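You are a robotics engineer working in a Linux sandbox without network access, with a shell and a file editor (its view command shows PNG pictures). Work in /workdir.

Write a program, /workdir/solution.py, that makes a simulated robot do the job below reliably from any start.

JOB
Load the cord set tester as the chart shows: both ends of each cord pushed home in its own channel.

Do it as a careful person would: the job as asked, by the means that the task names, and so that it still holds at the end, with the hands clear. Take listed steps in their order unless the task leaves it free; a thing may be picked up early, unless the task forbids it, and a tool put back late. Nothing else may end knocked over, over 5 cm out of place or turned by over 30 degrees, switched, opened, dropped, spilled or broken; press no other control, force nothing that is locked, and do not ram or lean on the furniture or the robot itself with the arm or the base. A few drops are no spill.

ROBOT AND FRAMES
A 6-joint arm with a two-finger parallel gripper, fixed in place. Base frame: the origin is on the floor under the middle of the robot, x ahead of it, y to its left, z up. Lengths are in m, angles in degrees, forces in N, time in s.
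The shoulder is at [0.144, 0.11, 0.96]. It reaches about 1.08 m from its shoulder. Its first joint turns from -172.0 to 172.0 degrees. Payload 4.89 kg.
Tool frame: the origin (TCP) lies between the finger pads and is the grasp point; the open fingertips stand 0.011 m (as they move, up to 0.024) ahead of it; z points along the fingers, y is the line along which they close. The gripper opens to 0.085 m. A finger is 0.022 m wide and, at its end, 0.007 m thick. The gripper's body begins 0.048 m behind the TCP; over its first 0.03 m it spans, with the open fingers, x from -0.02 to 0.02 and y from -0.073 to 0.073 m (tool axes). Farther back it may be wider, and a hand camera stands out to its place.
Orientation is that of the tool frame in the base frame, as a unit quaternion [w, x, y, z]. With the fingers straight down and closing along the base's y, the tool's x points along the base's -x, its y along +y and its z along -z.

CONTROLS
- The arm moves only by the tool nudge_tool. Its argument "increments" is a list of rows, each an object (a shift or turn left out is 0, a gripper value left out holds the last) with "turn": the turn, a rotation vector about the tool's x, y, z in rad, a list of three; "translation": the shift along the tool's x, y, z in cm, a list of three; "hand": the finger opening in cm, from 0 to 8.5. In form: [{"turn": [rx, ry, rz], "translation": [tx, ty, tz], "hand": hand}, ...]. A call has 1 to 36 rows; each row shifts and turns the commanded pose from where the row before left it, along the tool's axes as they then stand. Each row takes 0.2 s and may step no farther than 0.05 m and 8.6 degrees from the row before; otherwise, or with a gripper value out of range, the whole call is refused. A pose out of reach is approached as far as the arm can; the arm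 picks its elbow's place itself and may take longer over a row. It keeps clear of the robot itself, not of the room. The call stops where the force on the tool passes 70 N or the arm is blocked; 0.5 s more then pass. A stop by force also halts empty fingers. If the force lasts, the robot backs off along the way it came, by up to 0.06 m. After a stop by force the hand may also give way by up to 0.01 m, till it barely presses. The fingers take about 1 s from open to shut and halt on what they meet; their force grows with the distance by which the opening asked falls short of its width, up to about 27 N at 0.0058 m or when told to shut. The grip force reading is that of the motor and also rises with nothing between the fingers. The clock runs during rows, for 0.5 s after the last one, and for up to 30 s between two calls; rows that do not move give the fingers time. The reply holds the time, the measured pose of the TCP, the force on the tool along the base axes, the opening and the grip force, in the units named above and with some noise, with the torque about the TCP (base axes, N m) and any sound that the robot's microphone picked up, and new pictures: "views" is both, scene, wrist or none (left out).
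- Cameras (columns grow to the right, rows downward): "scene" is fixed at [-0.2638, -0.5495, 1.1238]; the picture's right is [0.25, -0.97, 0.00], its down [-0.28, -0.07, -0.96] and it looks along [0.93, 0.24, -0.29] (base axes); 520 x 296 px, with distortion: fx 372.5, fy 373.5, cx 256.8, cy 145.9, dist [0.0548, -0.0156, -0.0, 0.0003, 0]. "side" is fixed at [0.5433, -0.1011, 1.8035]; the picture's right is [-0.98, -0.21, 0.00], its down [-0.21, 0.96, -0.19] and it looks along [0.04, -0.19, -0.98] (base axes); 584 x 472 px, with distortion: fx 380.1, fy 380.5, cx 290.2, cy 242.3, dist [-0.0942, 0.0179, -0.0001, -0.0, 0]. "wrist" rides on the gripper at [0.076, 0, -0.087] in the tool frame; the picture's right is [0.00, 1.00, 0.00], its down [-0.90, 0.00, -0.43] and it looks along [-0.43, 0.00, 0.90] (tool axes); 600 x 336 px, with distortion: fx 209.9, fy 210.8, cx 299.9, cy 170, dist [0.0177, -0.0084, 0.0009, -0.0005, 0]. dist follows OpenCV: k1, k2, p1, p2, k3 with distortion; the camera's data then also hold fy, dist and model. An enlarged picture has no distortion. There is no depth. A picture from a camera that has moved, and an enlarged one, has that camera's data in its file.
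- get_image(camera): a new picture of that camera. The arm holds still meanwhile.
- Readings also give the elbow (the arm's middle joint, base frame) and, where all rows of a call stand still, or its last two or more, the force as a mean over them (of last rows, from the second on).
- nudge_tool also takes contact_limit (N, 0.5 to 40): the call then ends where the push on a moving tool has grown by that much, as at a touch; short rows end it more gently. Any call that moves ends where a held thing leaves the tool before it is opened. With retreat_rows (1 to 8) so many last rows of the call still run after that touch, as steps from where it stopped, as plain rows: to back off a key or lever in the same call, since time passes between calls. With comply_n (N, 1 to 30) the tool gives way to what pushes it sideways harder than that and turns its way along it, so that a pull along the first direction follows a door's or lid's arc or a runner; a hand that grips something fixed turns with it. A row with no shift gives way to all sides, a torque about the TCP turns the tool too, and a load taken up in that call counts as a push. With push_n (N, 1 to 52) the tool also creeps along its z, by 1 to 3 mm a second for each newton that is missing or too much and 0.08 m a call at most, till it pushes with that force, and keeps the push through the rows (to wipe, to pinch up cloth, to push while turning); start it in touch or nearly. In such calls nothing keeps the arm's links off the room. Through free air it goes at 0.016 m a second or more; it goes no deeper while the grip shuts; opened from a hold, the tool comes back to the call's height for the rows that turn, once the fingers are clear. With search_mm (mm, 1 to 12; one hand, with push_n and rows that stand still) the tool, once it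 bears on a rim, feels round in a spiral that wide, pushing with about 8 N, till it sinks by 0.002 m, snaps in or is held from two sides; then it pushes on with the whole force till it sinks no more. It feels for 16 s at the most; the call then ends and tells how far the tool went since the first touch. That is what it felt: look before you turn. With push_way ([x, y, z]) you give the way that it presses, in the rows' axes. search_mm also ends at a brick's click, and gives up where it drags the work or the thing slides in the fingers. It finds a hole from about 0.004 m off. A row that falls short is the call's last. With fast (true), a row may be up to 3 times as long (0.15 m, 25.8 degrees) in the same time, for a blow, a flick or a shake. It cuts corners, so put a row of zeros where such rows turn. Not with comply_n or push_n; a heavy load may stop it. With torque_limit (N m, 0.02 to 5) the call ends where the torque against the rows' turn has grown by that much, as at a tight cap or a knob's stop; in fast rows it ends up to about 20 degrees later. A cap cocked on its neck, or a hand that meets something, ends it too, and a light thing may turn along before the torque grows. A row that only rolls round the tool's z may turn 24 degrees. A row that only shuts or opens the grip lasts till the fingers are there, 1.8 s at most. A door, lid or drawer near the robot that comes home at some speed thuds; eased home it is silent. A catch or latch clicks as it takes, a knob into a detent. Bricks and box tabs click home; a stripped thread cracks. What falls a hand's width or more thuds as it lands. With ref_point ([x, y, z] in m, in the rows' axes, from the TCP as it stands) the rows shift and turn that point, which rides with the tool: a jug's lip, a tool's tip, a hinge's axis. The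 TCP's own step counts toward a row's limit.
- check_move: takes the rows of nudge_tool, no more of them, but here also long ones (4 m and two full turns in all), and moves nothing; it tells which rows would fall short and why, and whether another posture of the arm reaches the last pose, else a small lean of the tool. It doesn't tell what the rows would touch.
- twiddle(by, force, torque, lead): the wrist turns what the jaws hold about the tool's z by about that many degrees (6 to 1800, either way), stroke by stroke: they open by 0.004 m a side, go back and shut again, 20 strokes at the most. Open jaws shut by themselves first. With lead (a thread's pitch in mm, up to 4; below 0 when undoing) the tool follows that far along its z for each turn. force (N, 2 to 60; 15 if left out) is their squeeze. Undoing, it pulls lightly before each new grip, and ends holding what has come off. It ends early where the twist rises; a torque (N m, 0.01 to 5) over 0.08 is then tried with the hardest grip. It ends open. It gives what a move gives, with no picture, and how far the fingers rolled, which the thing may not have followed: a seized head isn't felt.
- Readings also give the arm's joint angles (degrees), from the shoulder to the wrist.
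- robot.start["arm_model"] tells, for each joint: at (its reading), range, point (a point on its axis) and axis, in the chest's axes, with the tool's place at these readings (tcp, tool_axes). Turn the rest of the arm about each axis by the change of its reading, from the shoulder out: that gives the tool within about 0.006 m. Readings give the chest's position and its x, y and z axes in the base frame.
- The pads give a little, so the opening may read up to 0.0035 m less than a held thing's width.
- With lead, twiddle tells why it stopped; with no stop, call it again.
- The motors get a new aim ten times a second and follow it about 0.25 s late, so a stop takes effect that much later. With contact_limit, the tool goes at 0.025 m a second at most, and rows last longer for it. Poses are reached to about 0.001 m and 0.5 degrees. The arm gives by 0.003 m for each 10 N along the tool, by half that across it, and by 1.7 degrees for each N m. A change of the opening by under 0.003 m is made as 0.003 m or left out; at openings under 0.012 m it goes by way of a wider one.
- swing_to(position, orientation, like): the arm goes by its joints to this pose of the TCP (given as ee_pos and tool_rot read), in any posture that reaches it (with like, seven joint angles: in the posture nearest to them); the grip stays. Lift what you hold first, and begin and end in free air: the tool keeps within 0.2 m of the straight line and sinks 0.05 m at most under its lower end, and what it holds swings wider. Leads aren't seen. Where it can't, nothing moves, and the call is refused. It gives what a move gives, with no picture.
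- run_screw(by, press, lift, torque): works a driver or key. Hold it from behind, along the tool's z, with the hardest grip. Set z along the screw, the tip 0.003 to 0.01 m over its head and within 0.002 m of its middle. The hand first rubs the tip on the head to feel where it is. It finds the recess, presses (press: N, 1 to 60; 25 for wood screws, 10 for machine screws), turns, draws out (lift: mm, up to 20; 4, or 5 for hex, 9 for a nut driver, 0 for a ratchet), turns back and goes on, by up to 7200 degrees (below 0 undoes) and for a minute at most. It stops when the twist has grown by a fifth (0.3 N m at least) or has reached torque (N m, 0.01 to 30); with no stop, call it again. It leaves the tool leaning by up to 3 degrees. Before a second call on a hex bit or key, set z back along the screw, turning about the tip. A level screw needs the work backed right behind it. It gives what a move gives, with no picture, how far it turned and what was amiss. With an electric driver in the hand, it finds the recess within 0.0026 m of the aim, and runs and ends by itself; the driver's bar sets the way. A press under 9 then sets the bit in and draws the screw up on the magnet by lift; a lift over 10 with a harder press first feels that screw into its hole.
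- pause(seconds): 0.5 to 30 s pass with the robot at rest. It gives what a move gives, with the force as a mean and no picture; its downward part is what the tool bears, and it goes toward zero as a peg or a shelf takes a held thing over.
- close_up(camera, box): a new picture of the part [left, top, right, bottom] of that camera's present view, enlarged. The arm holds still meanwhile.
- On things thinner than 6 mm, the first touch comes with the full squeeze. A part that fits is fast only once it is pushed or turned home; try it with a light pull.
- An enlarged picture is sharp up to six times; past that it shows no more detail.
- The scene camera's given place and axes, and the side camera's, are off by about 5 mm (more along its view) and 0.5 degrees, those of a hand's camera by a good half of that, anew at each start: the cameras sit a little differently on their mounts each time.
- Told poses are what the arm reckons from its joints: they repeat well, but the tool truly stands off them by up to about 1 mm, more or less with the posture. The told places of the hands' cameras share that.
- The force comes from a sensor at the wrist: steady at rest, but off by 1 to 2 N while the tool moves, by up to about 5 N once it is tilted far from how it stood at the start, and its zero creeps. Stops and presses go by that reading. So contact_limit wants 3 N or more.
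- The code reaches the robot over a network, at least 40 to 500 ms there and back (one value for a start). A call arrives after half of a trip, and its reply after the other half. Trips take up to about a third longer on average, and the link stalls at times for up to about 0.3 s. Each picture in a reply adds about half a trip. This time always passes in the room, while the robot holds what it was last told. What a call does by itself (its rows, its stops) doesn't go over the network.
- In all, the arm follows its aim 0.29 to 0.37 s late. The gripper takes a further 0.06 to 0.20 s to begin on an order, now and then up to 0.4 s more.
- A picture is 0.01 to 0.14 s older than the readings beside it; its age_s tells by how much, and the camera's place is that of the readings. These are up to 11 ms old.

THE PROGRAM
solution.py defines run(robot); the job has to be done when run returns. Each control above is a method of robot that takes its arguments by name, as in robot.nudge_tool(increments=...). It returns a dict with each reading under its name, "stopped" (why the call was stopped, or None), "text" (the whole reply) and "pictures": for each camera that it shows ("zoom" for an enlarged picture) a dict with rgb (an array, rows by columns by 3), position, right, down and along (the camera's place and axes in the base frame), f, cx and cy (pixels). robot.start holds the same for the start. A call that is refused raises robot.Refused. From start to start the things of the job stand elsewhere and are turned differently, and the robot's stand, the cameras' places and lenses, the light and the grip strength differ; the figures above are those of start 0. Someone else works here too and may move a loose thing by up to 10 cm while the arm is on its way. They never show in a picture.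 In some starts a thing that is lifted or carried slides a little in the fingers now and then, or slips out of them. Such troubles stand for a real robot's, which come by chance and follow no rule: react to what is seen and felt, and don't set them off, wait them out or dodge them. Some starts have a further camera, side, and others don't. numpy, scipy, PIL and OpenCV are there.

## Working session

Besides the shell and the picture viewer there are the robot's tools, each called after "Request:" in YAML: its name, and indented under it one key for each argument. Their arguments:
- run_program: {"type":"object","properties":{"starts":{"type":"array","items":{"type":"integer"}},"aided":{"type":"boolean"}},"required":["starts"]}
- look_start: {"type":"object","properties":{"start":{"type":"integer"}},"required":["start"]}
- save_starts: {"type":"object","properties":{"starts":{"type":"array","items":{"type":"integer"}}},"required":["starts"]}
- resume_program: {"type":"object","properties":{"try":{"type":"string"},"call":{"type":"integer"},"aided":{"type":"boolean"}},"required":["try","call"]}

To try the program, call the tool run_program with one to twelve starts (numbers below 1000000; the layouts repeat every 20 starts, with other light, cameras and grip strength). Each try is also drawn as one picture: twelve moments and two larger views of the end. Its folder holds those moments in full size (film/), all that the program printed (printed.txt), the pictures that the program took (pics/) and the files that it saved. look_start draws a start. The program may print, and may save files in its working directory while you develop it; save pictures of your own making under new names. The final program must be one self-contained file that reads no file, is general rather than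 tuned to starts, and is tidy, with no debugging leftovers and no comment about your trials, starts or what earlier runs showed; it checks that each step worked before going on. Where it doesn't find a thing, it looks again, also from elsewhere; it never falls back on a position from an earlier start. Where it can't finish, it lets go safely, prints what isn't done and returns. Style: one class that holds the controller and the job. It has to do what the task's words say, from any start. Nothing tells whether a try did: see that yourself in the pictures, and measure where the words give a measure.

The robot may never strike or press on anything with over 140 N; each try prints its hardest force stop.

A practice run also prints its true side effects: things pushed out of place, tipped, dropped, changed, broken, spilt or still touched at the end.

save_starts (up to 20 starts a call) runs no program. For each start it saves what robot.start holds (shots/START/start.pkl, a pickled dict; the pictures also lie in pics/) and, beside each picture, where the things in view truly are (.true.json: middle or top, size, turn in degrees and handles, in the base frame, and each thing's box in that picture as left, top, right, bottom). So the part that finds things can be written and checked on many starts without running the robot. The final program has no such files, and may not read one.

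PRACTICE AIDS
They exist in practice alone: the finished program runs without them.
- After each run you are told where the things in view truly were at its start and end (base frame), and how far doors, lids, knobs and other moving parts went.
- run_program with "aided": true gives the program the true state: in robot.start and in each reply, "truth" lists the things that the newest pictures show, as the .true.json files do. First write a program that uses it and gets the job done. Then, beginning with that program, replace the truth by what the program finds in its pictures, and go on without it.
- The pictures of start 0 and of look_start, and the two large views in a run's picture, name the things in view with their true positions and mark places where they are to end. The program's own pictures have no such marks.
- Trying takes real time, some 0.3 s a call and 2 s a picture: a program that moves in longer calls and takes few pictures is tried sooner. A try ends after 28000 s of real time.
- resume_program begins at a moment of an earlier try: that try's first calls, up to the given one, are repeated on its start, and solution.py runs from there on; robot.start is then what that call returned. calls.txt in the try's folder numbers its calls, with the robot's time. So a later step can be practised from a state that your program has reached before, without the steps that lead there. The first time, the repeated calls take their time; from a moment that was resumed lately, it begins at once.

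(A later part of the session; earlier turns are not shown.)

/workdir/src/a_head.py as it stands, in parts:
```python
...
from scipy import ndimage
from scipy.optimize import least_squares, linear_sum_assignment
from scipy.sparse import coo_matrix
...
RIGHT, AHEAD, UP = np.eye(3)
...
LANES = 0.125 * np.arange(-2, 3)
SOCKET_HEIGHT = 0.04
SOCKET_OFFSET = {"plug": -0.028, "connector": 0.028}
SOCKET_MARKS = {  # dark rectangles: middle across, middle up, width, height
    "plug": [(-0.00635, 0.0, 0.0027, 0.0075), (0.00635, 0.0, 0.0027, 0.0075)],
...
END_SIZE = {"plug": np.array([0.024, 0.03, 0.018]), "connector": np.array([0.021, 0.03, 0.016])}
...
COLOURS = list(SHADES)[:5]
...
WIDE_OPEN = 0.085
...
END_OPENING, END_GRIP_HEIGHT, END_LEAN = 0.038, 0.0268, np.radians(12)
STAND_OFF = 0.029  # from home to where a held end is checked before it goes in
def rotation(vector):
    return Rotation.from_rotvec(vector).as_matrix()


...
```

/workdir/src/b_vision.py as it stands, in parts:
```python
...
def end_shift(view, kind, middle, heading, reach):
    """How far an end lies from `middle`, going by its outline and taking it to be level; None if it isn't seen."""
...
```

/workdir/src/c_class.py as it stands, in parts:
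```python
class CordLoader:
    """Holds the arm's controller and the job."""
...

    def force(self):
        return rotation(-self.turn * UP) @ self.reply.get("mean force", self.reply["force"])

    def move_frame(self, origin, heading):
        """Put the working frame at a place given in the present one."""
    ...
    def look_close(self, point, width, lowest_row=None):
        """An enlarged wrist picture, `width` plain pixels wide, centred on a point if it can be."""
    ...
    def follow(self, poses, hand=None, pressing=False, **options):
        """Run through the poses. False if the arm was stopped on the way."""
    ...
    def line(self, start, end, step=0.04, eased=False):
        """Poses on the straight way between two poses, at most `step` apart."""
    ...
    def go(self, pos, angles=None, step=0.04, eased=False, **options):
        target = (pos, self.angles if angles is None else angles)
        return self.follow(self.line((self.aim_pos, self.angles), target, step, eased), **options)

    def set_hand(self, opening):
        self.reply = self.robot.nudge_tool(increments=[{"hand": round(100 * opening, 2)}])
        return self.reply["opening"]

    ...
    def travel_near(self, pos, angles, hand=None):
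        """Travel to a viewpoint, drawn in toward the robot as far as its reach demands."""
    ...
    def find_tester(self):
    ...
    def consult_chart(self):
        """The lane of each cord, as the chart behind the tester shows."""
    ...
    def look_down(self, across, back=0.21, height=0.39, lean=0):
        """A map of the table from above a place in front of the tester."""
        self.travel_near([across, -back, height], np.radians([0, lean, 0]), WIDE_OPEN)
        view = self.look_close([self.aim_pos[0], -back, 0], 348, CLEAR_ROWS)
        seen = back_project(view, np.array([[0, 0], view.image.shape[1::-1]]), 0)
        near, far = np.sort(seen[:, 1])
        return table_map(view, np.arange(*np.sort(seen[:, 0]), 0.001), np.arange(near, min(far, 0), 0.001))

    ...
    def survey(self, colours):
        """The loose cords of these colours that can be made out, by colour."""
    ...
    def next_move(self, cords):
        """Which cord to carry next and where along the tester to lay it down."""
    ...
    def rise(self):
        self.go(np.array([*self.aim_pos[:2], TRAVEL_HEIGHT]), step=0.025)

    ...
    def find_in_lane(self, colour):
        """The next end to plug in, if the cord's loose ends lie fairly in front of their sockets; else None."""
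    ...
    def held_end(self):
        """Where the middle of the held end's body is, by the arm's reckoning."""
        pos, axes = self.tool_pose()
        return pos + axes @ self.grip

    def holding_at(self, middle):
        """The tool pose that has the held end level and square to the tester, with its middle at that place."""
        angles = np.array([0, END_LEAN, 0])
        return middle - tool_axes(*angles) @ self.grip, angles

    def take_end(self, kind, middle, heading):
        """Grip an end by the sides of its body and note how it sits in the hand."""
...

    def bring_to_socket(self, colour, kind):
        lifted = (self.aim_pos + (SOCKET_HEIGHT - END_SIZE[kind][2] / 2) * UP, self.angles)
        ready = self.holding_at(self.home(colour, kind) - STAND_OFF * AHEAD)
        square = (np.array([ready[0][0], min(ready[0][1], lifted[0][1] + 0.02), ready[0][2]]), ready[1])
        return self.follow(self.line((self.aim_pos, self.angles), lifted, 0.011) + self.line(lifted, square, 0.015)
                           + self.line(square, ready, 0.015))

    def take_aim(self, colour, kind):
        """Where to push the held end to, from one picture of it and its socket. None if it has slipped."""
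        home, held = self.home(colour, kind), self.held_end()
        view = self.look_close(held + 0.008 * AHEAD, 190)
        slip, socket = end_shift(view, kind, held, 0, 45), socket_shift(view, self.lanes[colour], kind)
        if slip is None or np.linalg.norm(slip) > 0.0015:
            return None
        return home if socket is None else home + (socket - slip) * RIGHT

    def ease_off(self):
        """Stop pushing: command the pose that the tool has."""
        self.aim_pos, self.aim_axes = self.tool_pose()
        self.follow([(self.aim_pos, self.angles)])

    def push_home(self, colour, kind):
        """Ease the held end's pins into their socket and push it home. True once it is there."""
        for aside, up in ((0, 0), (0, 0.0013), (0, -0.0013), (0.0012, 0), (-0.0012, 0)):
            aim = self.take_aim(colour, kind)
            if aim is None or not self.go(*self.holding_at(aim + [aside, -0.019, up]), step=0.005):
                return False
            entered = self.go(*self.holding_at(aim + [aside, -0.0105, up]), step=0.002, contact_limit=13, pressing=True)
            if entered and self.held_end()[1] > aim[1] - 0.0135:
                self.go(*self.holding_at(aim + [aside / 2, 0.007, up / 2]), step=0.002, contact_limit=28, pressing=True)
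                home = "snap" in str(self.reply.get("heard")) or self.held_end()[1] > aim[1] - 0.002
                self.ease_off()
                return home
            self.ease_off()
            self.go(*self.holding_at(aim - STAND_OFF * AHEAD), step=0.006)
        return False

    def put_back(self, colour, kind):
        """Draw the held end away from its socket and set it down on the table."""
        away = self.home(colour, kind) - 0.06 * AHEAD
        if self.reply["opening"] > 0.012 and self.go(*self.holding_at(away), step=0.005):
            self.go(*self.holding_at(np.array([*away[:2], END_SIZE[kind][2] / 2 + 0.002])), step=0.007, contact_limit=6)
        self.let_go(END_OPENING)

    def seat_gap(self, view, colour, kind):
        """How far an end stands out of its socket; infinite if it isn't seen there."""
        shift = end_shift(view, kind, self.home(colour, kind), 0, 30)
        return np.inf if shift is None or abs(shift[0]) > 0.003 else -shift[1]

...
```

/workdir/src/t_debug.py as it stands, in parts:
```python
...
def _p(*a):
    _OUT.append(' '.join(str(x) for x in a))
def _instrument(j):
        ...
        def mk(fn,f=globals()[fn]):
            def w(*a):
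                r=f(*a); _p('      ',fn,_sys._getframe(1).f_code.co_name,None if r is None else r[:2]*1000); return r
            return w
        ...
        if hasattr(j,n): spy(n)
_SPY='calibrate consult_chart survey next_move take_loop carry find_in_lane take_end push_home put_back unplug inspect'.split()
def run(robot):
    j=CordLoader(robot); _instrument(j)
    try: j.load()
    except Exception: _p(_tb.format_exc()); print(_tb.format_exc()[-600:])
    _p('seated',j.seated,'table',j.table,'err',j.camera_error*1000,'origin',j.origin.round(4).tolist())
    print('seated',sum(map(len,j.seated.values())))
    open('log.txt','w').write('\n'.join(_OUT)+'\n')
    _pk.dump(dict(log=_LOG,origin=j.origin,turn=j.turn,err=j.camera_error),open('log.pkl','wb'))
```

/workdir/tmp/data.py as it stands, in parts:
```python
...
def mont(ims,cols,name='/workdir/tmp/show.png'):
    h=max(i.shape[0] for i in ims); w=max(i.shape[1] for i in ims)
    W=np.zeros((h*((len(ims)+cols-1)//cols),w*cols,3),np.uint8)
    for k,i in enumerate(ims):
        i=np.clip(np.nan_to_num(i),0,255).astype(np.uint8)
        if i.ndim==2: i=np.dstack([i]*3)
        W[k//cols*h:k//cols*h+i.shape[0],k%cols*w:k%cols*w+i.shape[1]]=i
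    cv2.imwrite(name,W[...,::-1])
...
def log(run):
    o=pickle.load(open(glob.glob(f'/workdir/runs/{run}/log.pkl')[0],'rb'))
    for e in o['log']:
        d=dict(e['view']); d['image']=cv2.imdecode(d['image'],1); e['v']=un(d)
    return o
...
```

```bash
cd /workdir && cat tmp/rep.py && cat tmp/pk.py && cat tmp/data.py && ls . runs 2>/dev/null | head -60
```

```text
"""rep.py runprefix: short report of anomalies and statistics"""
import sys,glob,re,numpy as np
np.set_printoptions(suppress=True,precision=1,linewidth=200)
for d in sorted(glob.glob(f'/workdir/runs/{sys.argv[1]}*'),key=lambda d:int(d.split('start')[1])):
    L=open(d+'/log.txt').read().split('\n'); bad=[]; st={}; t='t0'; F=[]; Y=[]; moves=[]
    for l in L:
        m=re.search(r'\bt\d+',l)
        if m: t=m.group()
        m=re.search(r'(\w+_shift) (\w+) \[(.*)\]',l)
        if m:
            v=np.array(m.group(3).split(),float); key=m.group(1)[0]+':'+m.group(2); st.setdefault(key,[]).append(v)
            if key=='e:take_aim' and np.linalg.norm(v)>1.0 or key=='e:seat_gap' and abs(v).max()>2 or key=='e:take_end' and abs(v[1])>3: bad.append(f'{t} {key} {v}')
        elif 'snap' in l:
            F.append(np.array(re.search(r'F \[(.*?)\]',l).group(1).split(),float)); Y.append(float(l.split()[-1]))
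        elif 'next_move' in l: m=re.search(r"\['(\w+)', (.*)\]",l); moves.append(m.group(1)[0]+m.group(2)[:5])
        elif (l.rstrip().endswith('None') or '-> None' in l or '-> False' in l or 'Error' in l or 'stop:' in l and not re.search('stop: +heard: None',l)) and not re.search('carry.*False|put_back|unplug',l): bad.append(re.sub(r'\s+',' ',l.replace('the force on the tool changed by as much as','force').replace('array','').replace('heard: None',''))[:130])
    print('==',d.split('/')[-1],t,' '.join(moves))
    if len(sys.argv)>2:
        print('  ',' '.join(f'{k} {np.mean(v,0)}±{np.std(v,0)}' for k,v in st.items()))
        if F: print('   snaps',len(F),'F',np.mean(F,0),np.max(np.abs(F),0),'y',min(Y),max(Y))
    for b in bad[:40]: print('    ',b)
"""pk.py run:t[,t..] ...: pictures nearest to given times"""
from data import *
ims=[]
for a in sys.argv[1:]:
    r,ts=a.split(':'); o=log(r)
    for t in ts.split(','):
        e=min(o['log'],key=lambda e:abs(e['t']-float(t))); who=[w for w in e['who'] if w not in('w','look_close','<listcomp>','<genexpr>')]
        im=np.ascontiguousarray(e['v'].image.astype(np.uint8)[::-1,::-1]); cv2.putText(im,'%s %.0f %s'%(r.split('t')[-1],e['t'],who[0]),(3,14),0,0.5,(0,255,0),1); ims.append(im)
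mont(ims,3)
import sys,pickle,glob,numpy as np,cv2
sys.path.insert(0,'/workdir')
from types import SimpleNamespace
def un(d):
    v=SimpleNamespace(**d); v.image=v.image.astype(np.float32); return v
def load(s):
    f=sorted(glob.glob(f'/workdir/runs/0*_start{s}/out.pkl'))[-1]
    return pickle.load(open(f,'rb'))
def mont(ims,cols,name='/workdir/tmp/show.png'):
    h=max(i.shape[0] for i in ims); w=max(i.shape[1] for i in ims)
    W=np.zeros((h*((len(ims)+cols-1)//cols),w*cols,3),np.uint8)
    for k,i in enumerate(ims):
        i=np.clip(np.nan_to_num(i),0,255).astype(np.uint8)
        if i.ndim==2: i=np.dstack([i]*3)
        W[k//cols*h:k//cols*h+i.shape[0],k%cols*w:k%cols*w+i.shape[1]]=i
    cv2.imwrite(name,W[...,::-1])
import json
def pic(f):
    d=json.load(open(f[:-4]+'.json')); d['rgb']=cv2.imread(f)[...,::-1].copy(); return d
def log(run):
    o=pickle.load(open(glob.glob(f'/workdir/runs/{run}/log.pkl')[0],'rb'))
    for e in o['log']:
        d=dict(e['view']); d['image']=cv2.imdecode(d['image'],1); e['v']=un(d)
    return o
PAL=np.array([[255,255,255],[255,140,0],[0,0,0],[255,0,0],[255,255,0],[60,110,170],[70,140,100],[120,200,150],[128,128,128],[90,0,90]],np.uint8)
def mapof(v):
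    import solution as S
    seen=S.back_project(v,np.array([[0,0],v.image.shape[1::-1]]),0); near,far=np.sort(seen[:,1])
    return S.table_map(v,np.arange(*np.sort(seen[:,0]),0.001),np.arange(near,min(far,0),0.001))
.:
mk.sh
pics
runs
shots
solution.py
src
start0
tmp

runs:
003_start0
004_start0
005_start0
006_start0
007_start0
008_start0
008_start1
008_start2
009_start10
009_start11
009_start12
009_start13
009_start14
009_start3
009_start4
009_start5
009_start6
009_start7
009_start8
009_start9
010_start1
011_start11
011_start12
011_start13
011_start2
012_start15
012_start16
012_start17
012_start18
012_start19
```

```bash
cd /workdir && python3 tmp/rep.py 012 v; grep -n "black" -A14 runs/012_start19/log.txt | grep -v survey | cut -c1-170 | sed -n 1,200p | tail -70
```

```text
== 012_start15 t614 w0.428 b0.0 o-0.28 r0.125 y0.25 o-0.12 w-0.25 o-0.12
   e:take_end [0.  1.3]±[0.3 1. ] e:take_aim [ 0.3 -0.9]±[0.3 1.7] s:take_aim [0.2 0.4]±[0.2 0.7] e:seat_gap [0.2 0.6]±[0.2 0.3]
   snaps 10 F [  1.2 -21.2   2.6] [ 3.4 24.   3.7] y 0.4 1.6
     t114 e:take_aim [0.9 0.9]
     t129 e:take_end [0.7 3.4]
     t135 e:take_aim [ 0.5 -2.2]
     t138 push_home ['black', 'connector'] -> False 
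      t142 stop: in row 5: the force on the tool changed by as much a F [0.6 0.1 1. ] open 0.0207 y -59.9
     t147 e:take_end [0.1 3.2]
     t253 e:take_aim [ 0.9 -5.7]
     t256 push_home ['red', 'plug'] -> False 
      t261 stop: in row 5: the force on the tool changed by as much a F [ 0.4 -0.5 0.9] open 0.0241 y -59.3
      t420 stop: in row 14: the held thing left the tool; the command F [ 0.1 -0.8 0.8] open 0.0 y -250.5
     t473 e:take_aim [ 0.2 -3. ]
     t476 push_home ['white', 'plug'] -> False 
      t480 stop: in row 5: the force on the tool changed by as much a F [-0.8 -0.4 0.7] open 0.0241 y -59.8
== 012_start16 t543 w-0.46 b0.0 o-0.30 r0.125 y0.25 o-0.12 w-0.25
   e:take_end [0.3 1.3]±[0.6 1.2] e:take_aim [-0.  -0.7]±[0.3 1.4] s:take_aim [0.3 0.3]±[0.2 0.8] e:seat_gap [0.3 0.5]±[0.2 0.2]
   snaps 10 F [ -0.3 -18.8   2.7] [ 2.2 21.4  3.6] y 0.4 1.6
     t133 e:take_end [1.9 3.9]
     t322 e:take_aim [-0.4 -4.9]
     t324 push_home ['yellow', 'plug'] -> False 
      t329 stop: in row 5: the force on the tool changed by as much a F [-0.4 0.4 1. ] open 0.024 y -59.9
== 012_start17 t588 w-0.43 o-0.05 r0.125 y0.25 o-0.12 b0.0 w-0.25
   e:take_end [-0.1  1.4]±[0.5 0.9] e:take_aim [ 0.2 -0.2]±[0.2 0.5] s:take_aim [0.1 0.9]±[0.1 0.8] e:seat_gap [0.2 1.1]±[0.2 0.3]
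   snaps 10 F [  0.2 -19.1   3.5] [ 1.8 20.5  5.2] y 0.8 2.1
     t378 e:take_aim [-0.2 -1. ]
== 012_start18 t571 w0.443 b0.0 o-0.28 r0.125 y0.25 o-0.12 w-0.25
   e:take_end [-0.   1.6]±[0.7 1.3] e:take_aim [-0.1 -0.2]±[0.3 0.4] s:take_aim [0.2 0.9]±[0.1 0.9] e:seat_gap [0.1 0.8]±[0.2 0.3]
   snaps 10 F [ -0.3 -18.3   2.8] [ 1.8 20.3  4.3] y 0.7 1.7
     t145 e:take_end [1.3 4. ]
     t363 e:take_end [1.  3.4]
== 012_start19 t658 w-0.44 b0.0 w-0.25 o-0.42 r0.125 y0.25 o-0.12
   e:take_end [-0.3  1.4]±[0.8 1. ] e:take_aim [ 0.2 -0.2]±[0.1 0.4] s:take_aim [0.4 0.9]±[0.1 0.9] e:seat_gap [0.3 0.7]±[0.2 0.1]
   snaps 9 F [ -0.2 -20.2   3.8] [ 2.4 23.4  6.5] y 0.7 1.6
      end_shift seat_gap None
     t172 take_end ['connector', ([-15.8, -68.3, 8. ])] -> False open 38.5
     t174 e:take_end [-2.   3.6]
      end_shift seat_gap None
2:t36 consult_chart [] -> ['white', 'orange', 'black', 'red', 'yellow'] 
4-t47 next_move  -> ['white', -0.4415] 
5-t62 take_loop  -> 1.5708 open 4.4
6-t82 carry ['white', -0.4415] -> True 
8:t92 next_move  -> ['black', 0.0] 
9-t108 take_loop  -> 1.5708 open 3.5
10:t126 carry ['black', 0.0] -> True 
11:t130 find_in_lane ['black'] -> plug [-101.1 -163.9    9. ] 52° s0.85 
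12-       end_shift take_end [-0.9  0.5]
13-t138 take_end ['plug', array([-101.1, -163.9,    9. ])] -> True open 24.0
14-       end_shift take_aim [-0.   0.1]
15-       socket_shift take_aim [0.4 0.7]
16-     t148 stop:  heard: None F [ 0.8 -9.8  2.5] open 0.024 y -13.3
17-     t150 stop:  heard: None F [  0.3 -23.2  -7.5] open 0.024 y -1.7
18:t152 push_home ['black', 'plug'] -> True 
19-       end_shift seat_gap None
20:t157 find_in_lane ['black'] -> connector [-15.8 -68.3   8. ] 22° s0.77 
21-t172 take_end ['connector', array([-15.8, -68.3,   8. ])] -> False open 38.5
22:t174 find_in_lane ['black'] -> connector [-12.6 -68.6   8. ] 20° s0.75 
23-       end_shift take_end [-2.   3.6]
24-t182 take_end ['connector', array([-12.6, -68.6,   8. ])] -> True open 21.1
25-       end_shift take_aim [ 0.4 -0.9]
26-       socket_shift take_aim [0.4 1.8]
27-     t189 stop:  heard: None F [ 0.3 -2.3  1.9] open 0.0209 y -10.6
28-     t191 stop:  heard: snap F [  0.3 -19.1   6.5] open 0.0209 y 1.6
29:t193 push_home ['black', 'connector'] -> True 
30-       end_shift seat_gap [0.2 0.8]
32-t207 next_move  -> ['white', -0.25] 
33-t223 take_loop  -> 1.5708 open 4.0
34-t240 carry ['white', -0.25] -> True 
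35-t244 find_in_lane ['white'] -> plug [-292.3  -96.6    9. ] 8° s0.93 
36-       end_shift take_end [-0.5  0.5]
37-t250 take_end ['plug', array([-292.3,  -96.6,    9. ])] -> True open 24.0
38-       end_shift take_aim [0.1 0.1]
39-       socket_shift take_aim [0.4 0.4]
40-     t258 stop:  heard: None F [-1.8 -3.5  0.4] open 0.024 y -11.0
41-     t260 stop:  heard: snap F [  0.3 -19.2   1.6] open 0.024 y 0.9
42-t262 push_home ['white', 'plug'] -> True 
43-       end_shift seat_gap [-0.   0.8]
--
131:t653 inspect ['black'] -> [inf, -0.0007] 
132-       end_shift seat_gap [0.4 0.7]
133-       end_shift seat_gap [0.2 0.6]
134-t656 inspect ['red'] -> [-0.0007, -0.0006] 
135-       end_shift seat_gap [0.3 0.5]
136-       end_shift seat_gap [0.5 0.4]
137-t658 inspect ['yellow'] -> [-0.0005, -0.0004] 
138:seated {'white': {'plug', 'connector'}, 'orange': {'plug', 'connector'}, 'black': {'plug', 'connector'}, 'red': {'plug', 'connector'}, 'yellow': {'plug', 'connector'}
```

```bash
cd /workdir/tmp && python3 pk.py 012_start19:92,108,130,138,143,152,157,174,653
```

```text
(no output)
```

View /workdir/tmp/show.png

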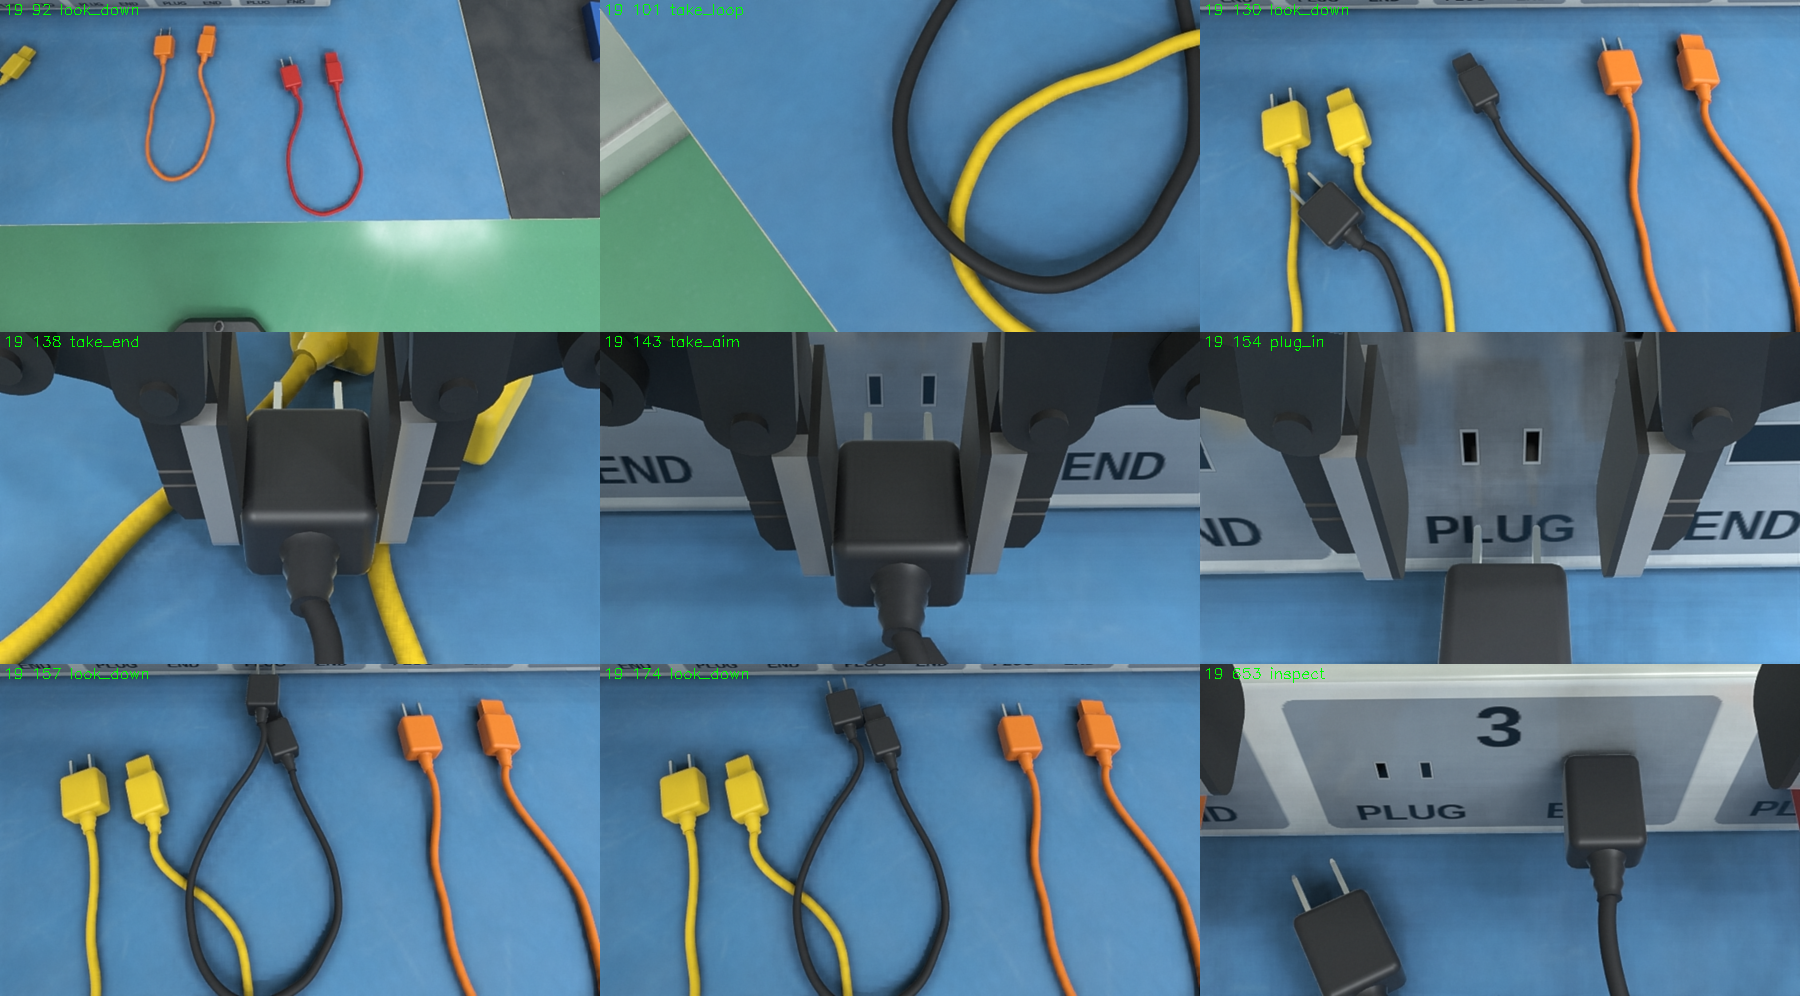

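```bash
cd /workdir && python3 - <<'E'
import glob,re,numpy as np
np.set_printoptions(suppress=True,precision=1,linewidth=200)
A=[]
for f in glob.glob('runs/01[12]*/log.txt'):
    L=open(f).read().split('\n')
    for i,l in enumerate(L):
        if 'push_home' in l and 'stop:' in L[i-1] and 'stop:' in L[i-2]:
            g=lambda s:(float(re.search(r'F \[(.*?)\]',s).group(1).split()[1]),float(s.split()[-1]))
            A.append((*g(L[i-2]),*g(L[i-1]),'snap' in L[i-1],'plug' in l))
A=np.array(A,float)
for k in (0,1):
    B=A[(A[:,5]==k)&(A[:,4]==1)]; print('plug' if k else 'conn',len(B)); print(np.percentile(B[:,:4],[0,5,50,95,100],axis=0))
print(A[A[:,4]==0])
E
grep -h "take_loop" runs/01[12]*/log.txt | awk '{print $NF}' | sort -n | tr '\n' ' '; grep -n "left the tool" -B3 -A8 runs/012_start15/log.txt | cut -c1-150; cd tmp; python3 pk.py 012_start15:392,400,428,430,432,445
```

```text
conn 45
[[ -4.2 -11.6 -24.    0.7]
 [ -3.  -11.4 -22.2   0.8]
 [ -1.5 -10.9 -19.    1.3]
 [  0.  -10.4 -16.5   1.7]
 [  0.7 -10.1 -14.8   2.2]]
plug 44
[[ -4.2 -11.5 -23.4   0.4]
 [ -3.7 -11.4 -22.    0.6]
 [ -2.3 -11.1 -19.2   1.1]
 [ -1.2 -10.9 -16.7   1.7]
 [ -0.9 -10.7 -15.8   1.9]]
[[ -9.8 -13.3 -23.2  -1.7   0.    1. ]
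 [ -3.3 -11.9   0.7  -5.9   0.    0. ]]
2.7 3.4 3.5 3.5 3.5 3.5 3.6 3.6 3.6 3.7 3.7 3.7 3.7 3.7 3.8 3.8 3.8 4.0 4.0 4.0 4.0 4.0 4.0 4.0 4.0 4.0 4.0 4.0 4.1 4.1 4.1 4.1 4.1 4.1 4.1 4.1 4.1 4.1 4.1 4.2 4.2 4.2 4.2 4.3 4.3 4.3 4.3 4.3 4.3 4.3 4.4 4.4 4.4 4.4 4.4 4.4 4.4 4.4 4.4 4.4 4.4 4.5 4.5 4.5 4.5 4.6 4.6 24.0 93-t397 survey  -> ['white', 'orange'] 
94-t397 next_move  -> ['orange', -0.125] 
95-t407 take_loop  -> 1.5708 open 3.7
96:     t420 stop: in row 14: the held thing left the tool; the command heard: None F [ 0.1 -0.8  0.8] open 0.0 y -250.5
97-t423 carry ['orange', -0.125] -> False 
98-t431 survey  -> ['white', 'orange'] 
99-t431 next_move  -> ['white', -0.25] 
100-t442 take_loop  -> 1.5708 open 4.1
101-t463 carry ['white', -0.25] -> True 
102-t467 find_in_lane ['white'] -> plug [-288.1  -97.1    9. ] 8° s0.92 
103-       end_shift take_end [-0.4  0.8]
104-t473 take_end ['plug', array([-288.1,  -97.1,    9. ])] -> True open 24.1
```

View /workdir/tmp/show.png

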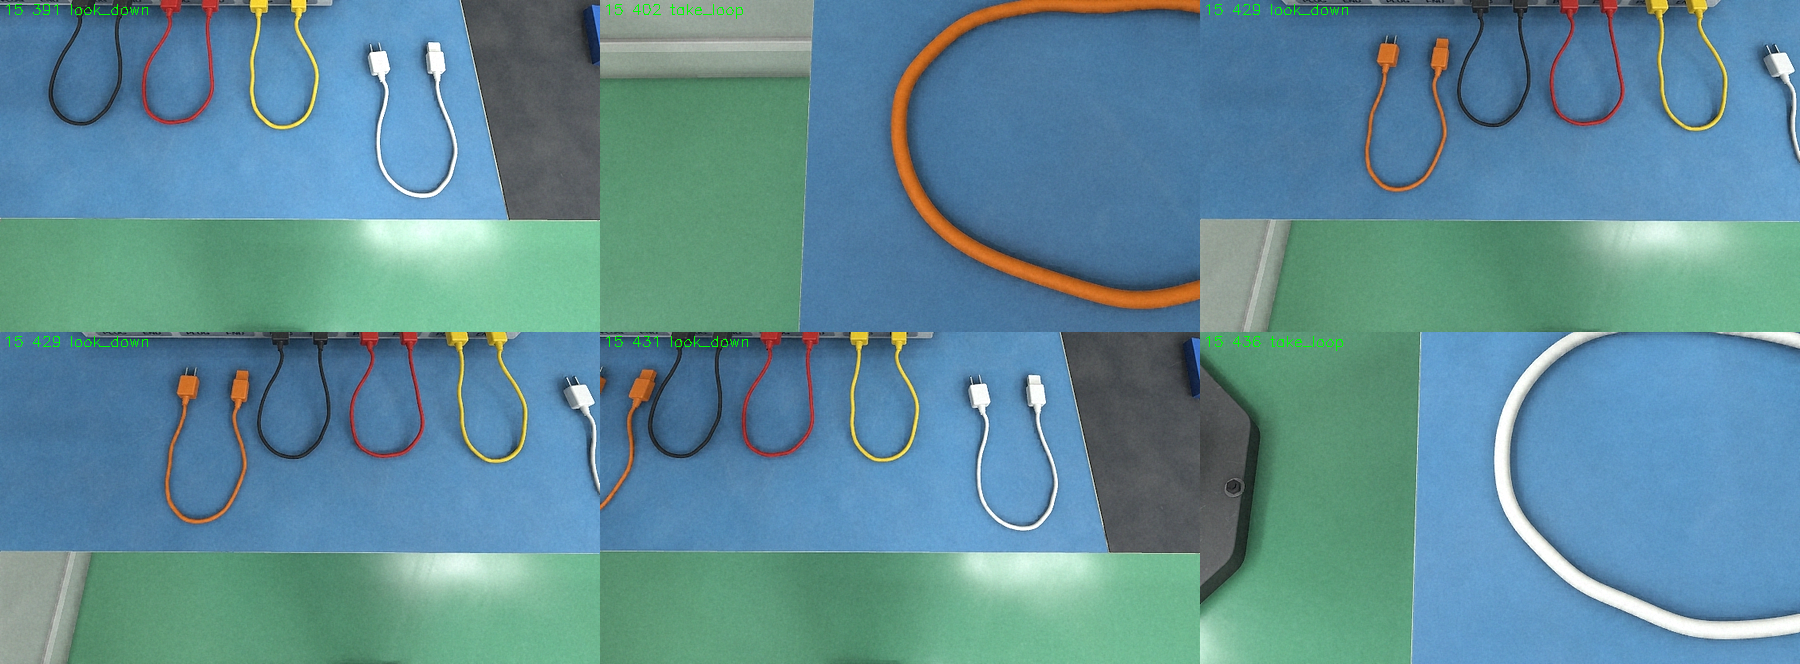

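```bash
cd /workdir && cp -r src src_v1 && python3 - <<'E'
import re
p='src/c_class.py'; s=open(p).read()
a=s.index("    def bring_to_socket(self")
b=s.index("    def take_aim(self")
s=s[:a]+'''    def bring_to_socket(self, colour, kind):
        ready = self.holding_at(self.home(colour, kind) - STAND_OFF * AHEAD)
        lifted = (np.array([*self.aim_pos[:2], ready[0][2]]), self.angles)
        square = (np.array([ready[0][0], min(ready[0][1], lifted[0][1] + 0.02), ready[0][2]]), ready[1])
        return self.follow(self.line((self.aim_pos, self.angles), lifted, 0.011) + self.line(lifted, square, 0.015)
                           + self.line(square, ready, 0.015))

'''+s[b:]
s=s.replace('''            if entered and self.held_end()[1] > aim[1] - 0.0135:
                self.go(*self.holding_at(aim + [aside / 2, 0.007, up / 2]), step=0.002, contact_limit=28, pressing=True)
                home = "snap" in str(self.reply.get("heard")) or self.held_end()[1] > aim[1] - 0.002
                self.ease_off()
                return home
''','''            if entered and self.held_end()[1] > aim[1] - 0.0127:
                self.go(*self.holding_at(aim + [aside / 2, 0.007, up / 2]), step=0.002, contact_limit=28, pressing=True)
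                snapped = "snap" in str(self.reply.get("heard"))
                self.ease_off()
                return snapped or self.seat_gap(colour, kind) < 0
''')
a=s.index("    def seat_gap(self")
s=s[:a]+'''    def seat_gap(self, colour, kind):
        """How far an end stands out of its socket; infinite if it isn't seen there."""
        home = self.home(colour, kind)
        shift = end_shift(self.look_close(home, 170), kind, home, 0, 30)
        return np.inf if shift is None or abs(shift[0]) > 0.003 else -shift[1]

    def is_seated(self, colour, kind):
        """Whether an end is seen to be home, from above or else from in front."""
        for back, lean in ((0.035, 0), (0.07, 20)):
            self.travel_near(self.home(colour, kind) + [0, -back, 0.09], np.radians([0, lean, 0]), WIDE_OPEN)
            if self.seat_gap(colour, kind) < SEATED_GAP:
                return True
        return False

    def plug_end(self, colour, end):
        """Take an end, push it home and see that it stays there; else it is left on the table."""
        if not self.take_end(end.kind, end.middle, end.heading):
            return False
        if self.bring_to_socket(colour, end.kind) and self.push_home(colour, end.kind):
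            self.set_hand(END_OPENING)
            seated = self.seat_gap(colour, end.kind) < SEATED_GAP
            self.rise()
            if seated or self.is_seated(colour, end.kind):
                self.seated[colour].add(end.kind)
        else:
            self.put_back(colour, end.kind)
        return True

    def plug_in(self, colour):
        """Push both ends of a cord that lies in its lane home; if that fails, leave it loose to be laid anew."""
        misses = 0
        for _ in range(8):
            end = self.find_in_lane(colour)
            if end is None:
                break
            misses = 0 if self.plug_end(colour, end) else misses + 1
            if len(self.seated[colour]) == len(END_SIZE):
                return
            if misses == 2:
                break
        self.unplug(colour)

    def unplug(self, colour):
        for kind in sorted(self.seated[colour]):
            if self.take_end(kind, self.home(colour, kind), 0):
                self.put_back(colour, kind)
            if not self.is_seated(colour, kind):
                self.seated[colour].remove(kind)

    # ---- the job

    def undone(self):
        return [f"{colour} {kind}" for colour in COLOURS for kind in END_SIZE if kind not in self.seated[colour]]

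    def advance(self):
        """Take the job one step on: finish a cord that is half plugged in, or else move a loose one."""
        begun = [colour for colour in COLOURS if len(self.seated[colour]) == 1]
        if begun:
            self.plug_in(begun[0])
            return
        cords = self.survey([colour for colour in COLOURS if not self.seated[colour]])
        if not cords:
            raise RuntimeError("no cord")
        colour, place = self.next_move(cords)
        self.detours += place != self.lanes[colour]
        others = [cord for cord in cords.values() if cord.colour != colour]
        if self.carry(cords[colour], place, others) and place == self.lanes[colour]:
            self.plug_in(colour)

    def load(self):
        self.find_tester()
        self.lanes = self.consult_chart()
        for _ in range(40):
            self.advance()
            if not self.undone():
                self.seated = {colour: {kind for kind in END_SIZE if self.is_seated(colour, kind)}
                               for colour in self.lanes}
                if not self.undone():
                    break
        self.look_down(0.0)
'''
s=s.replace('''    def force(self):
        return rotation(-self.turn * UP) @ self.reply.get("mean force", self.reply["force"])

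''','')
open(p,'w').write(s)
p='src/a_head.py'; s=open(p).read()
s=s.replace("least_squares, linear_sum_assignment","least_squares")
s=s.replace("SOCKET_HEIGHT = 0.04\n","SOCKET_HEIGHT = 0.04\nSEATED_GAP = 0.001  # the most that an end which is home may seem to stand out\n")
open(p,'w').write(s)
p='src/t_debug.py'; s=open(p).read()
s=s.replace("push_home put_back unplug inspect'","push_home put_back unplug is_seated stretch_out'")
s=s.replace("    j=CordLoader(robot); _instrument(j)\n","    j=CordLoader(robot); _instrument(j); _hook(j)\n")
s=s.replace("def run(robot):","def _hook(j): pass\ndef run(robot):")
open(p,'w').write(s)
E
cat > src/t_drop.py <<'E'


def _hook(j):
    import random
    rnd=random.Random(int(abs(j.robot.start['pictures']['scene']['position'][0])*1e6))
    carry=j.carry; follow=j.follow; st=dict(at=None,n=0)
    def c(*a):
        st['at']=None; st['arm']=st['n']<4 and rnd.random()<0.7
        r=carry(*a); st['at']=None; st['arm']=False; return r
    def f(poses,*a,**k):
        if st.get('arm') and _sys._getframe(1).f_code.co_name=='carry':
            if st['at'] is None: st['at']=rnd.randint(5,len(poses)+18)
            if st['at']<len(poses):
                follow(poses[:max(1,st['at'])],*a,**k); j.set_hand(0.024); j.set_hand(0); st['n']+=1; st['arm']=False
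                _p('t%.0f'%j.reply['t'],'DROP at',j.aim_pos*1000,'-> False'); return False
            st['at']-=len(poses)
        return follow(poses,*a,**k)
    j.carry=c; j.follow=f
E
cat > mk.sh <<'E'
#!/bin/bash
# mk.sh [final|drop|...]
cd /workdir
if [ "$1" = final ]; then cat src/a_head.py src/b_vision.py src/c_class.py src/t_final.py > solution.py
else cat src/a_head.py src/b_vision.py src/c_class.py src/t_debug.py ${1:+src/t_$1.py} > solution.py; fi
python3 -c "import ast;ast.parse(open('solution.py').read())"
E
./mk.sh drop; sed -n '/def let_go/,/def carry/p' solution.py
```

```text
    def let_go(self, opening):
        self.set_hand(opening)
        self.rise()

    def carry(self, cord, place, others):
```

Request:
run_program:
  starts: [20,23,27,31]

```text
start 20: the program ran to its end; ended at 611 s after 358 calls; force stops 0; side effects: black cordset plug on the floor; black cordset connector on the floor; picture: runs/013_start20/film.png
truly, at the start (base frame, m): white cord middle [0.51, -0.268, 0.744]; white plug middle [0.612, -0.317, 0.749], turned -124.0 degrees; white connector middle [0.572, -0.362, 0.748], turned -132.0 degrees; orange cord middle [0.454, -0.36, 0.744]; orange plug middle [0.533, -0.44, 0.749], turned -149.0 degrees; orange connector middle [0.481, -0.469, 0.748], turned -157.0 degrees; black cord middle [0.647, -0.02, 0.742]; black plug middle [0.755, -0.054, 0.749], turned -115.0 degrees; black connector middle [0.722, -0.105, 0.748], turned -123.0 degrees; red cord middle [0.303, -0.486, 0.744]; red plug middle [0.409, -0.524, 0.749], turned -116.0 degrees; red connector middle [0.374, -0.573, 0.748], turned -124.0 degrees; yellow cord middle [0.663, -0.182, 0.744]; yellow plug middle [0.745, -0.261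, 0.749], turned -150.0 degrees; yellow connector middle [0.693, -0.291, 0.748], turned -158.0 degrees
truly, at the end (base frame, m): white cord middle [0.787, -0.127, 0.761]; white plug middle [0.877, -0.186, 0.78], turned -135.0 degrees; white connector middle [0.837, -0.226, 0.78], turned -135.0 degrees; orange cord middle [0.691, -0.222, 0.761]; orange plug middle [0.788, -0.275, 0.78], turned -135.0 degrees; orange connector middle [0.749, -0.314, 0.78], turned -135.0 degrees; black cord middle [0.452, -0.316, 0.004]; black plug middle [0.381, -0.413, 0.009], turned 134.0 degrees; black connector middle [0.37, -0.359, 0.008], turned 159.0 degrees; red cord middle [0.523, -0.391, 0.76]; red plug middle [0.612, -0.452, 0.78], turned -135.0 degrees; red connector middle [0.572, -0.491, 0.78], turned -135.0 degrees; yellow cord middle [0.424, -0.491, 0.772]; yellow plug middle [0.523, -0.54, 0.78], turned -135.0 degrees; yellow connector middle [0.483, -0.58, 0.78], turned -135.0 degrees
Traceback (most recent call last):
  File "solution.py", line 1033, in run
    try: j.load()
         ~~~~~~^^
  File "solution.py", line 973, in load
    self.advance()
    ~~~~~~~~~~~~^^
  File "solution.py", line 962, in advance
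    raise RuntimeError("no cord")
RuntimeError: no cord

seated 8

start 23: the program ran to its end; ended at 122 s after 67 calls; force stops 1, the hardest at 70 N; side effects: none; picture: runs/013_start23/film.png
truly, at the start (base frame, m): white cord middle [0.455, -0.219, 0.744]; white plug middle [0.568, -0.224, 0.749], turned -101.0 degrees; white connector middle [0.549, -0.281, 0.748], turned -109.0 degrees; orange cord middle [0.355, -0.275, 0.744]; orange plug middle [0.455, -0.326, 0.749], turned -131.0 degrees; orange connector middle [0.415, -0.37, 0.748], turned -139.0 degrees; black cord middle [0.615, 0.017, 0.744]; black plug middle [0.728, 0.008, 0.749], turned -102.0 degrees; black connector middle [0.706, -0.049, 0.748], turned -110.0 degrees; red cord middle [0.233, -0.479, 0.744]; red plug middle [0.344, -0.498, 0.749], turned -106.0 degrees; red connector middle [0.319, -0.552, 0.748], turned -114.0 degrees; yellow cord middle [0.573, -0.073, 0.744]; yellow plug middle [0.676, -0.119, 0.749], turned -131.0 degrees; yellow connector middle [0.638, -0.165, 0.748], turned -139.0 degrees; loading chart middle [0.844, -0.524, 0.873], turned -133.0 degrees
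truly, at the end (base frame, m): white cord middle [0.555, -0.33, 0.776]; white plug middle [0.613, -0.21, 0.752], turned -94.0 degrees; white connector middle [0.592, -0.274, 0.75], turned 6.0 degrees; orange cord middle [0.355, -0.275, 0.744]; orange plug middle [0.455, -0.326, 0.749], turned -131.0 degrees; orange connector middle [0.415, -0.37, 0.748], turned -139.0 degrees; black cord middle [0.615, 0.017, 0.744]; black plug middle [0.728, 0.008, 0.749], turned -102.0 degrees; black connector middle [0.706, -0.049, 0.748], turned -110.0 degrees; red cord middle [0.233, -0.479, 0.744]; red plug middle [0.344, -0.498, 0.749], turned -106.0 degrees; red connector middle [0.319, -0.552, 0.748], turned -114.0 degrees; yellow cord middle [0.573, -0.073, 0.744]; yellow plug middle [0.676, -0.119, 0.749], turned -131.0 degrees; yellow connector middle [0.638, -0.165, 0.748], turned -139.0 degrees; loading chart middle [0.844, -0.524, 0.873], turned -133.0 degrees
GHT - sag]), angles, LOOP_OPENING):
           ~~~~~~~~~~~~~~~^^^^^^^^^^^^^^^^^^^^^^^^^^^^^^^^^^^^^^^^^^^^^^^^^^^^^^^^^^^^^^^^^^^^^^
  File "solution.py", line 756, in lower_onto
    self.travel(pos + 0.028 * UP, angles, opening)
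    ~~~~~~~~~~~^^^^^^^^^^^^^^^^^^^^^^^^^^^^^^^^^^^
  File "solution.py", line 641, in travel
    raise RuntimeError(f"the arm was stopped on its way: {self.reply['stopped']}")
RuntimeError: the arm was stopped on its way: stopped in row 5: the force on the tool passed its limit at 70 N (the readings are from after the stop); the commanded pose is now the measured one

seated 0

start 27: the program ran to its end; ended at 697 s after 331 calls; force stops 0; side effects: none; picture: runs/013_start27/film.png
truly, at the start (base frame, m): white cord middle [0.532, -0.261, 0.745]; white plug middle [0.632, -0.314, 0.749], turned -127.0 degrees; white connector middle [0.59, -0.359, 0.748], turned -134.0 degrees; orange cord middle [0.39, -0.361, 0.744]; orange plug middle [0.496, -0.401, 0.749], turned -125.0 degrees; orange connector middle [0.461, -0.45, 0.748], turned -133.0 degrees; black cord middle [0.715, -0.116, 0.744]; black plug middle [0.813, -0.173, 0.749], turned -127.0 degrees; black connector middle [0.769, -0.215, 0.748], turned -135.0 degrees; red cord middle [0.327, -0.501, 0.744]; red plug middle [0.439, -0.516, 0.749], turned -104.0 degrees; red connector middle [0.415, -0.571, 0.748], turned -112.0 degrees; yellow cord middle [0.609, -0.24, 0.744]; yellow plug middle [0.722, -0.241, 0.749], turned -107.0 degrees; yellow connector middle [0.706, -0.299, 0.748], turned -115.0 degrees
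truly, at the end (base frame, m): white cord middle [0.896, -0.155, 0.786]; white plug middle [0.878, -0.043, 0.749], turned -166.0 degrees; white connector middle [0.812, -0.093, 0.754], turned -152.0 degrees; orange cord middle [0.655, -0.258, 0.767]; orange plug middle [0.753, -0.31, 0.78], turned -135.0 degrees; orange connector middle [0.713, -0.349, 0.78], turned -135.0 degrees; black cord middle [0.575, -0.339, 0.76]; black plug middle [0.665, -0.399, 0.78], turned -135.0 degrees; black connector middle [0.625, -0.438, 0.78], turned -135.0 degrees; red cord middle [0.489, -0.548, 0.801]; red plug middle [0.486, -0.444, 0.753], turned -167.0 degrees; red connector middle [0.392, -0.492, 0.751], turned -138.0 degrees; yellow cord middle [0.389, -0.524, 0.761]; yellow plug middle [0.488, -0.575, 0.78], turned -135.0 degrees; yellow connector middle [0.448, -0.615, 0.78], turned -135.0 degrees
Traceback (most recent call last):
  File "solution.py", line 1033, in run
    try: j.load()
         ~~~~~~^^
  File "solution.py", line 973, in load
    self.advance()
    ~~~~~~~~~~~~^^
  File "solution.py", line 962, in advance
    raise RuntimeError("no cord")
RuntimeError: no cord

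seated 6

start 31: the program ran to its end; ended at 769 s after 372 calls; force stops 0; side effects: none; picture: runs/013_start31/film.png
truly, at the start (base frame, m): white cord middle [0.472, -0.227, 0.744]; white plug middle [0.584, -0.255, 0.749], turned -112.0 degrees; white connector middle [0.548, -0.307, 0.749], turned -121.0 degrees; orange cord middle [0.444, -0.281, 0.745]; orange plug middle [0.527, -0.356, 0.749], turned -146.0 degrees; orange connector middle [0.48, -0.391, 0.748], turned -155.0 degrees; black cord middle [0.74, 0.051, 0.744]; black plug middle [0.804, -0.042, 0.749], turned -153.0 degrees; black connector middle [0.747, -0.062, 0.748], turned -161.0 degrees; red cord middle [0.313, -0.37, 0.744]; red plug middle [0.386, -0.456, 0.749], turned -146.0 degrees; red connector middle [0.331, -0.481, 0.748], turned -154.0 degrees; yellow cord middle [0.571, -0.101, 0.744]; yellow plug middle [0.678, -0.136, 0.749], turned -125.0 degrees; yellow connector middle [0.645, -0.186, 0.748], turned -133.0 degrees
truly, at the end (base frame, m): white cord middle [0.75, -0.092, 0.761]; white plug middle [0.841, -0.151, 0.78], turned -135.0 degrees; white connector middle [0.802, -0.19, 0.78], turned -135.0 degrees; orange cord middle [0.66, -0.183, 0.773]; orange plug middle [0.753, -0.24, 0.78], turned -135.0 degrees; orange connector middle [0.713, -0.279, 0.78], turned -135.0 degrees; black cord middle [0.904, -0.112, 0.773]; black plug middle [0.876, -0.012, 0.753], turned 110.0 degrees; black connector middle [0.814, -0.041, 0.753], turned 149.0 degrees; red cord middle [0.487, -0.356, 0.765]; red plug middle [0.576, -0.416, 0.78], turned -135.0 degrees; red connector middle [0.536, -0.456, 0.78], turned -135.0 degrees; yellow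 cord middle [0.388, -0.454, 0.761]; yellow plug middle [0.488, -0.505, 0.78], turned -135.0 degrees; yellow connector middle [0.448, -0.544, 0.78], turned -135.0 degrees
Traceback (most recent call last):
  File "solution.py", line 1033, in run
    try: j.load()
         ~~~~~~^^
  File "solution.py", line 973, in load
    self.advance()
    ~~~~~~~~~~~~^^
  File "solution.py", line 962, in advance
    raise RuntimeError("no cord")
RuntimeError: no cord

seated 8
```

```bash
cd /workdir && grep -hE "DROP|left the tool|survey|next_move|take_loop.*None|70 N|passed" runs/013_start2[07]/log.txt runs/013_start23/log.txt runs/013_start31/log.txt | cut -c1-110 | sed 's/\s\+/ /g' | awk '/DROP|left|passed/{print; n=2; next} n>0{print "    "$0; n--}'; cd tmp; cat > dv.py <<'E'
"""dv.py run...: the survey picture nearest to each drop"""
from data import *
import re,solution as S
ims=[]
for r in sys.argv[1:]:
    o=log(r); L=open(glob.glob(f'/workdir/runs/{r}/log.txt')[0]).read()
    for m in re.finditer(r't(\d+) DROP at \[(.*?)\]',L):
        t=float(m.group(1)); p=np.array(m.group(2).split(),float)/1000
        es=[e for e in o['log'] if e['t']>t and 'look_down' in e['who']][:3]
        e=min(es,key=lambda e:abs(e['v'].pos[0]-p[0]))
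        im=np.ascontiguousarray(e['v'].image.astype(np.uint8)[::-1,::-1]); cv2.putText(im,'%s %.0f %s'%(r.split('t')[-1],e['t'],(p*1000).round()),(3,330),0,0.5,(255,255,255),1); ims.append(im)
mont(ims,3)
E
python3 dv.py 013_start20 013_start23 013_start27 013_start31
```

```text
t57 DROP at [-348.2 -128.3 310. ] -> False
    t69 survey -> ['white', 'orange', 'black', 'red', 'yellow'] 
    t69 next_move -> ['orange', 0.4437] 
t130 DROP at [124.9 -63.3 233.8] -> False
    t141 survey -> ['white', 'orange', 'black', 'red', 'yellow'] 
    t141 next_move -> ['yellow', -0.1563] 
t194 DROP at [-258.5 -182.8 216.2] -> False
    t216 survey -> ['white', 'orange', 'red', 'yellow'] 
    t216 next_move -> ['red', 0.125] 
t333 DROP at [ 249.9 -112.6 291.2] -> False
    t344 survey -> ['white', 'orange', 'yellow'] 
    t344 next_move -> ['white', -0.25] 
t67 DROP at [-391.5 -128.9 310. ] -> False
    t93 survey -> ['orange', 'black', 'red', 'yellow'] 
    t93 next_move -> ['orange', -0.4005] 
t174 DROP at [ 146. -117.5 310.1] -> False
    t216 survey -> ['orange', 'black', 'yellow'] 
    t216 next_move -> ['yellow', 0.25] 
t242 DROP at [ 233. -127.5 310. ] -> False
    t285 survey -> ['orange', 'black', 'yellow'] 
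    t285 next_move -> ['orange', -0.125] 
t310 DROP at [-125. -122. 301.3] -> False
    t355 survey -> ['orange', 'black', 'yellow'] 
    t355 next_move -> ['orange', -0.125] 
t58 DROP at [-80.5 -85. 310. ] -> False
    t71 survey -> ['white', 'orange', 'black', 'red', 'yellow'] 
    t71 next_move -> ['white', -0.4362] 
 t122 stop: in row 5: the force on the tool passed its limit at heard: None F [ 0.2 -0.4 -0.2] open 0.023
     r=m(*a,**k); _p('t%.0f'%j.reply['t'],name,fmt(a[:2]) if name not in('next_move','survey','take_loop','shor
     r=m(*a,**k); _p('t%.0f'%j.reply['t'],name,fmt(a[:2]) if name not in('next_move','survey','take_loop','shor
RuntimeError: the arm was stopped on its way: stopped in row 5: the force on the tool passed its limit at 70 N
    t40 survey -> ['white', 'orange', 'black', 'red', 'yellow'] 
    t40 next_move -> ['white', 0.4239] 
t59 DROP at [ 37. -233.8 125.7] -> False
    t71 survey -> ['white', 'orange', 'black', 'red', 'yellow'] 
    t71 next_move -> ['white', 0.4239] 
t155 DROP at [-344.3 -129.4 310.1] -> False
    t168 survey -> ['white', 'orange', 'black', 'red', 'yellow'] 
    t168 next_move -> ['orange', -0.0311] 
t335 DROP at [ 26.1 -154.3 309.9] -> False
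    t348 survey -> ['white', 'orange', 'black', 'yellow'] 
    t348 next_move -> ['black', 0.0] 
t368 DROP at [-330.6 -126.8 252.9] -> False
    t396 survey -> ['white', 'orange', 'yellow'] 
    t396 next_move -> ['white', -0.25] 
```

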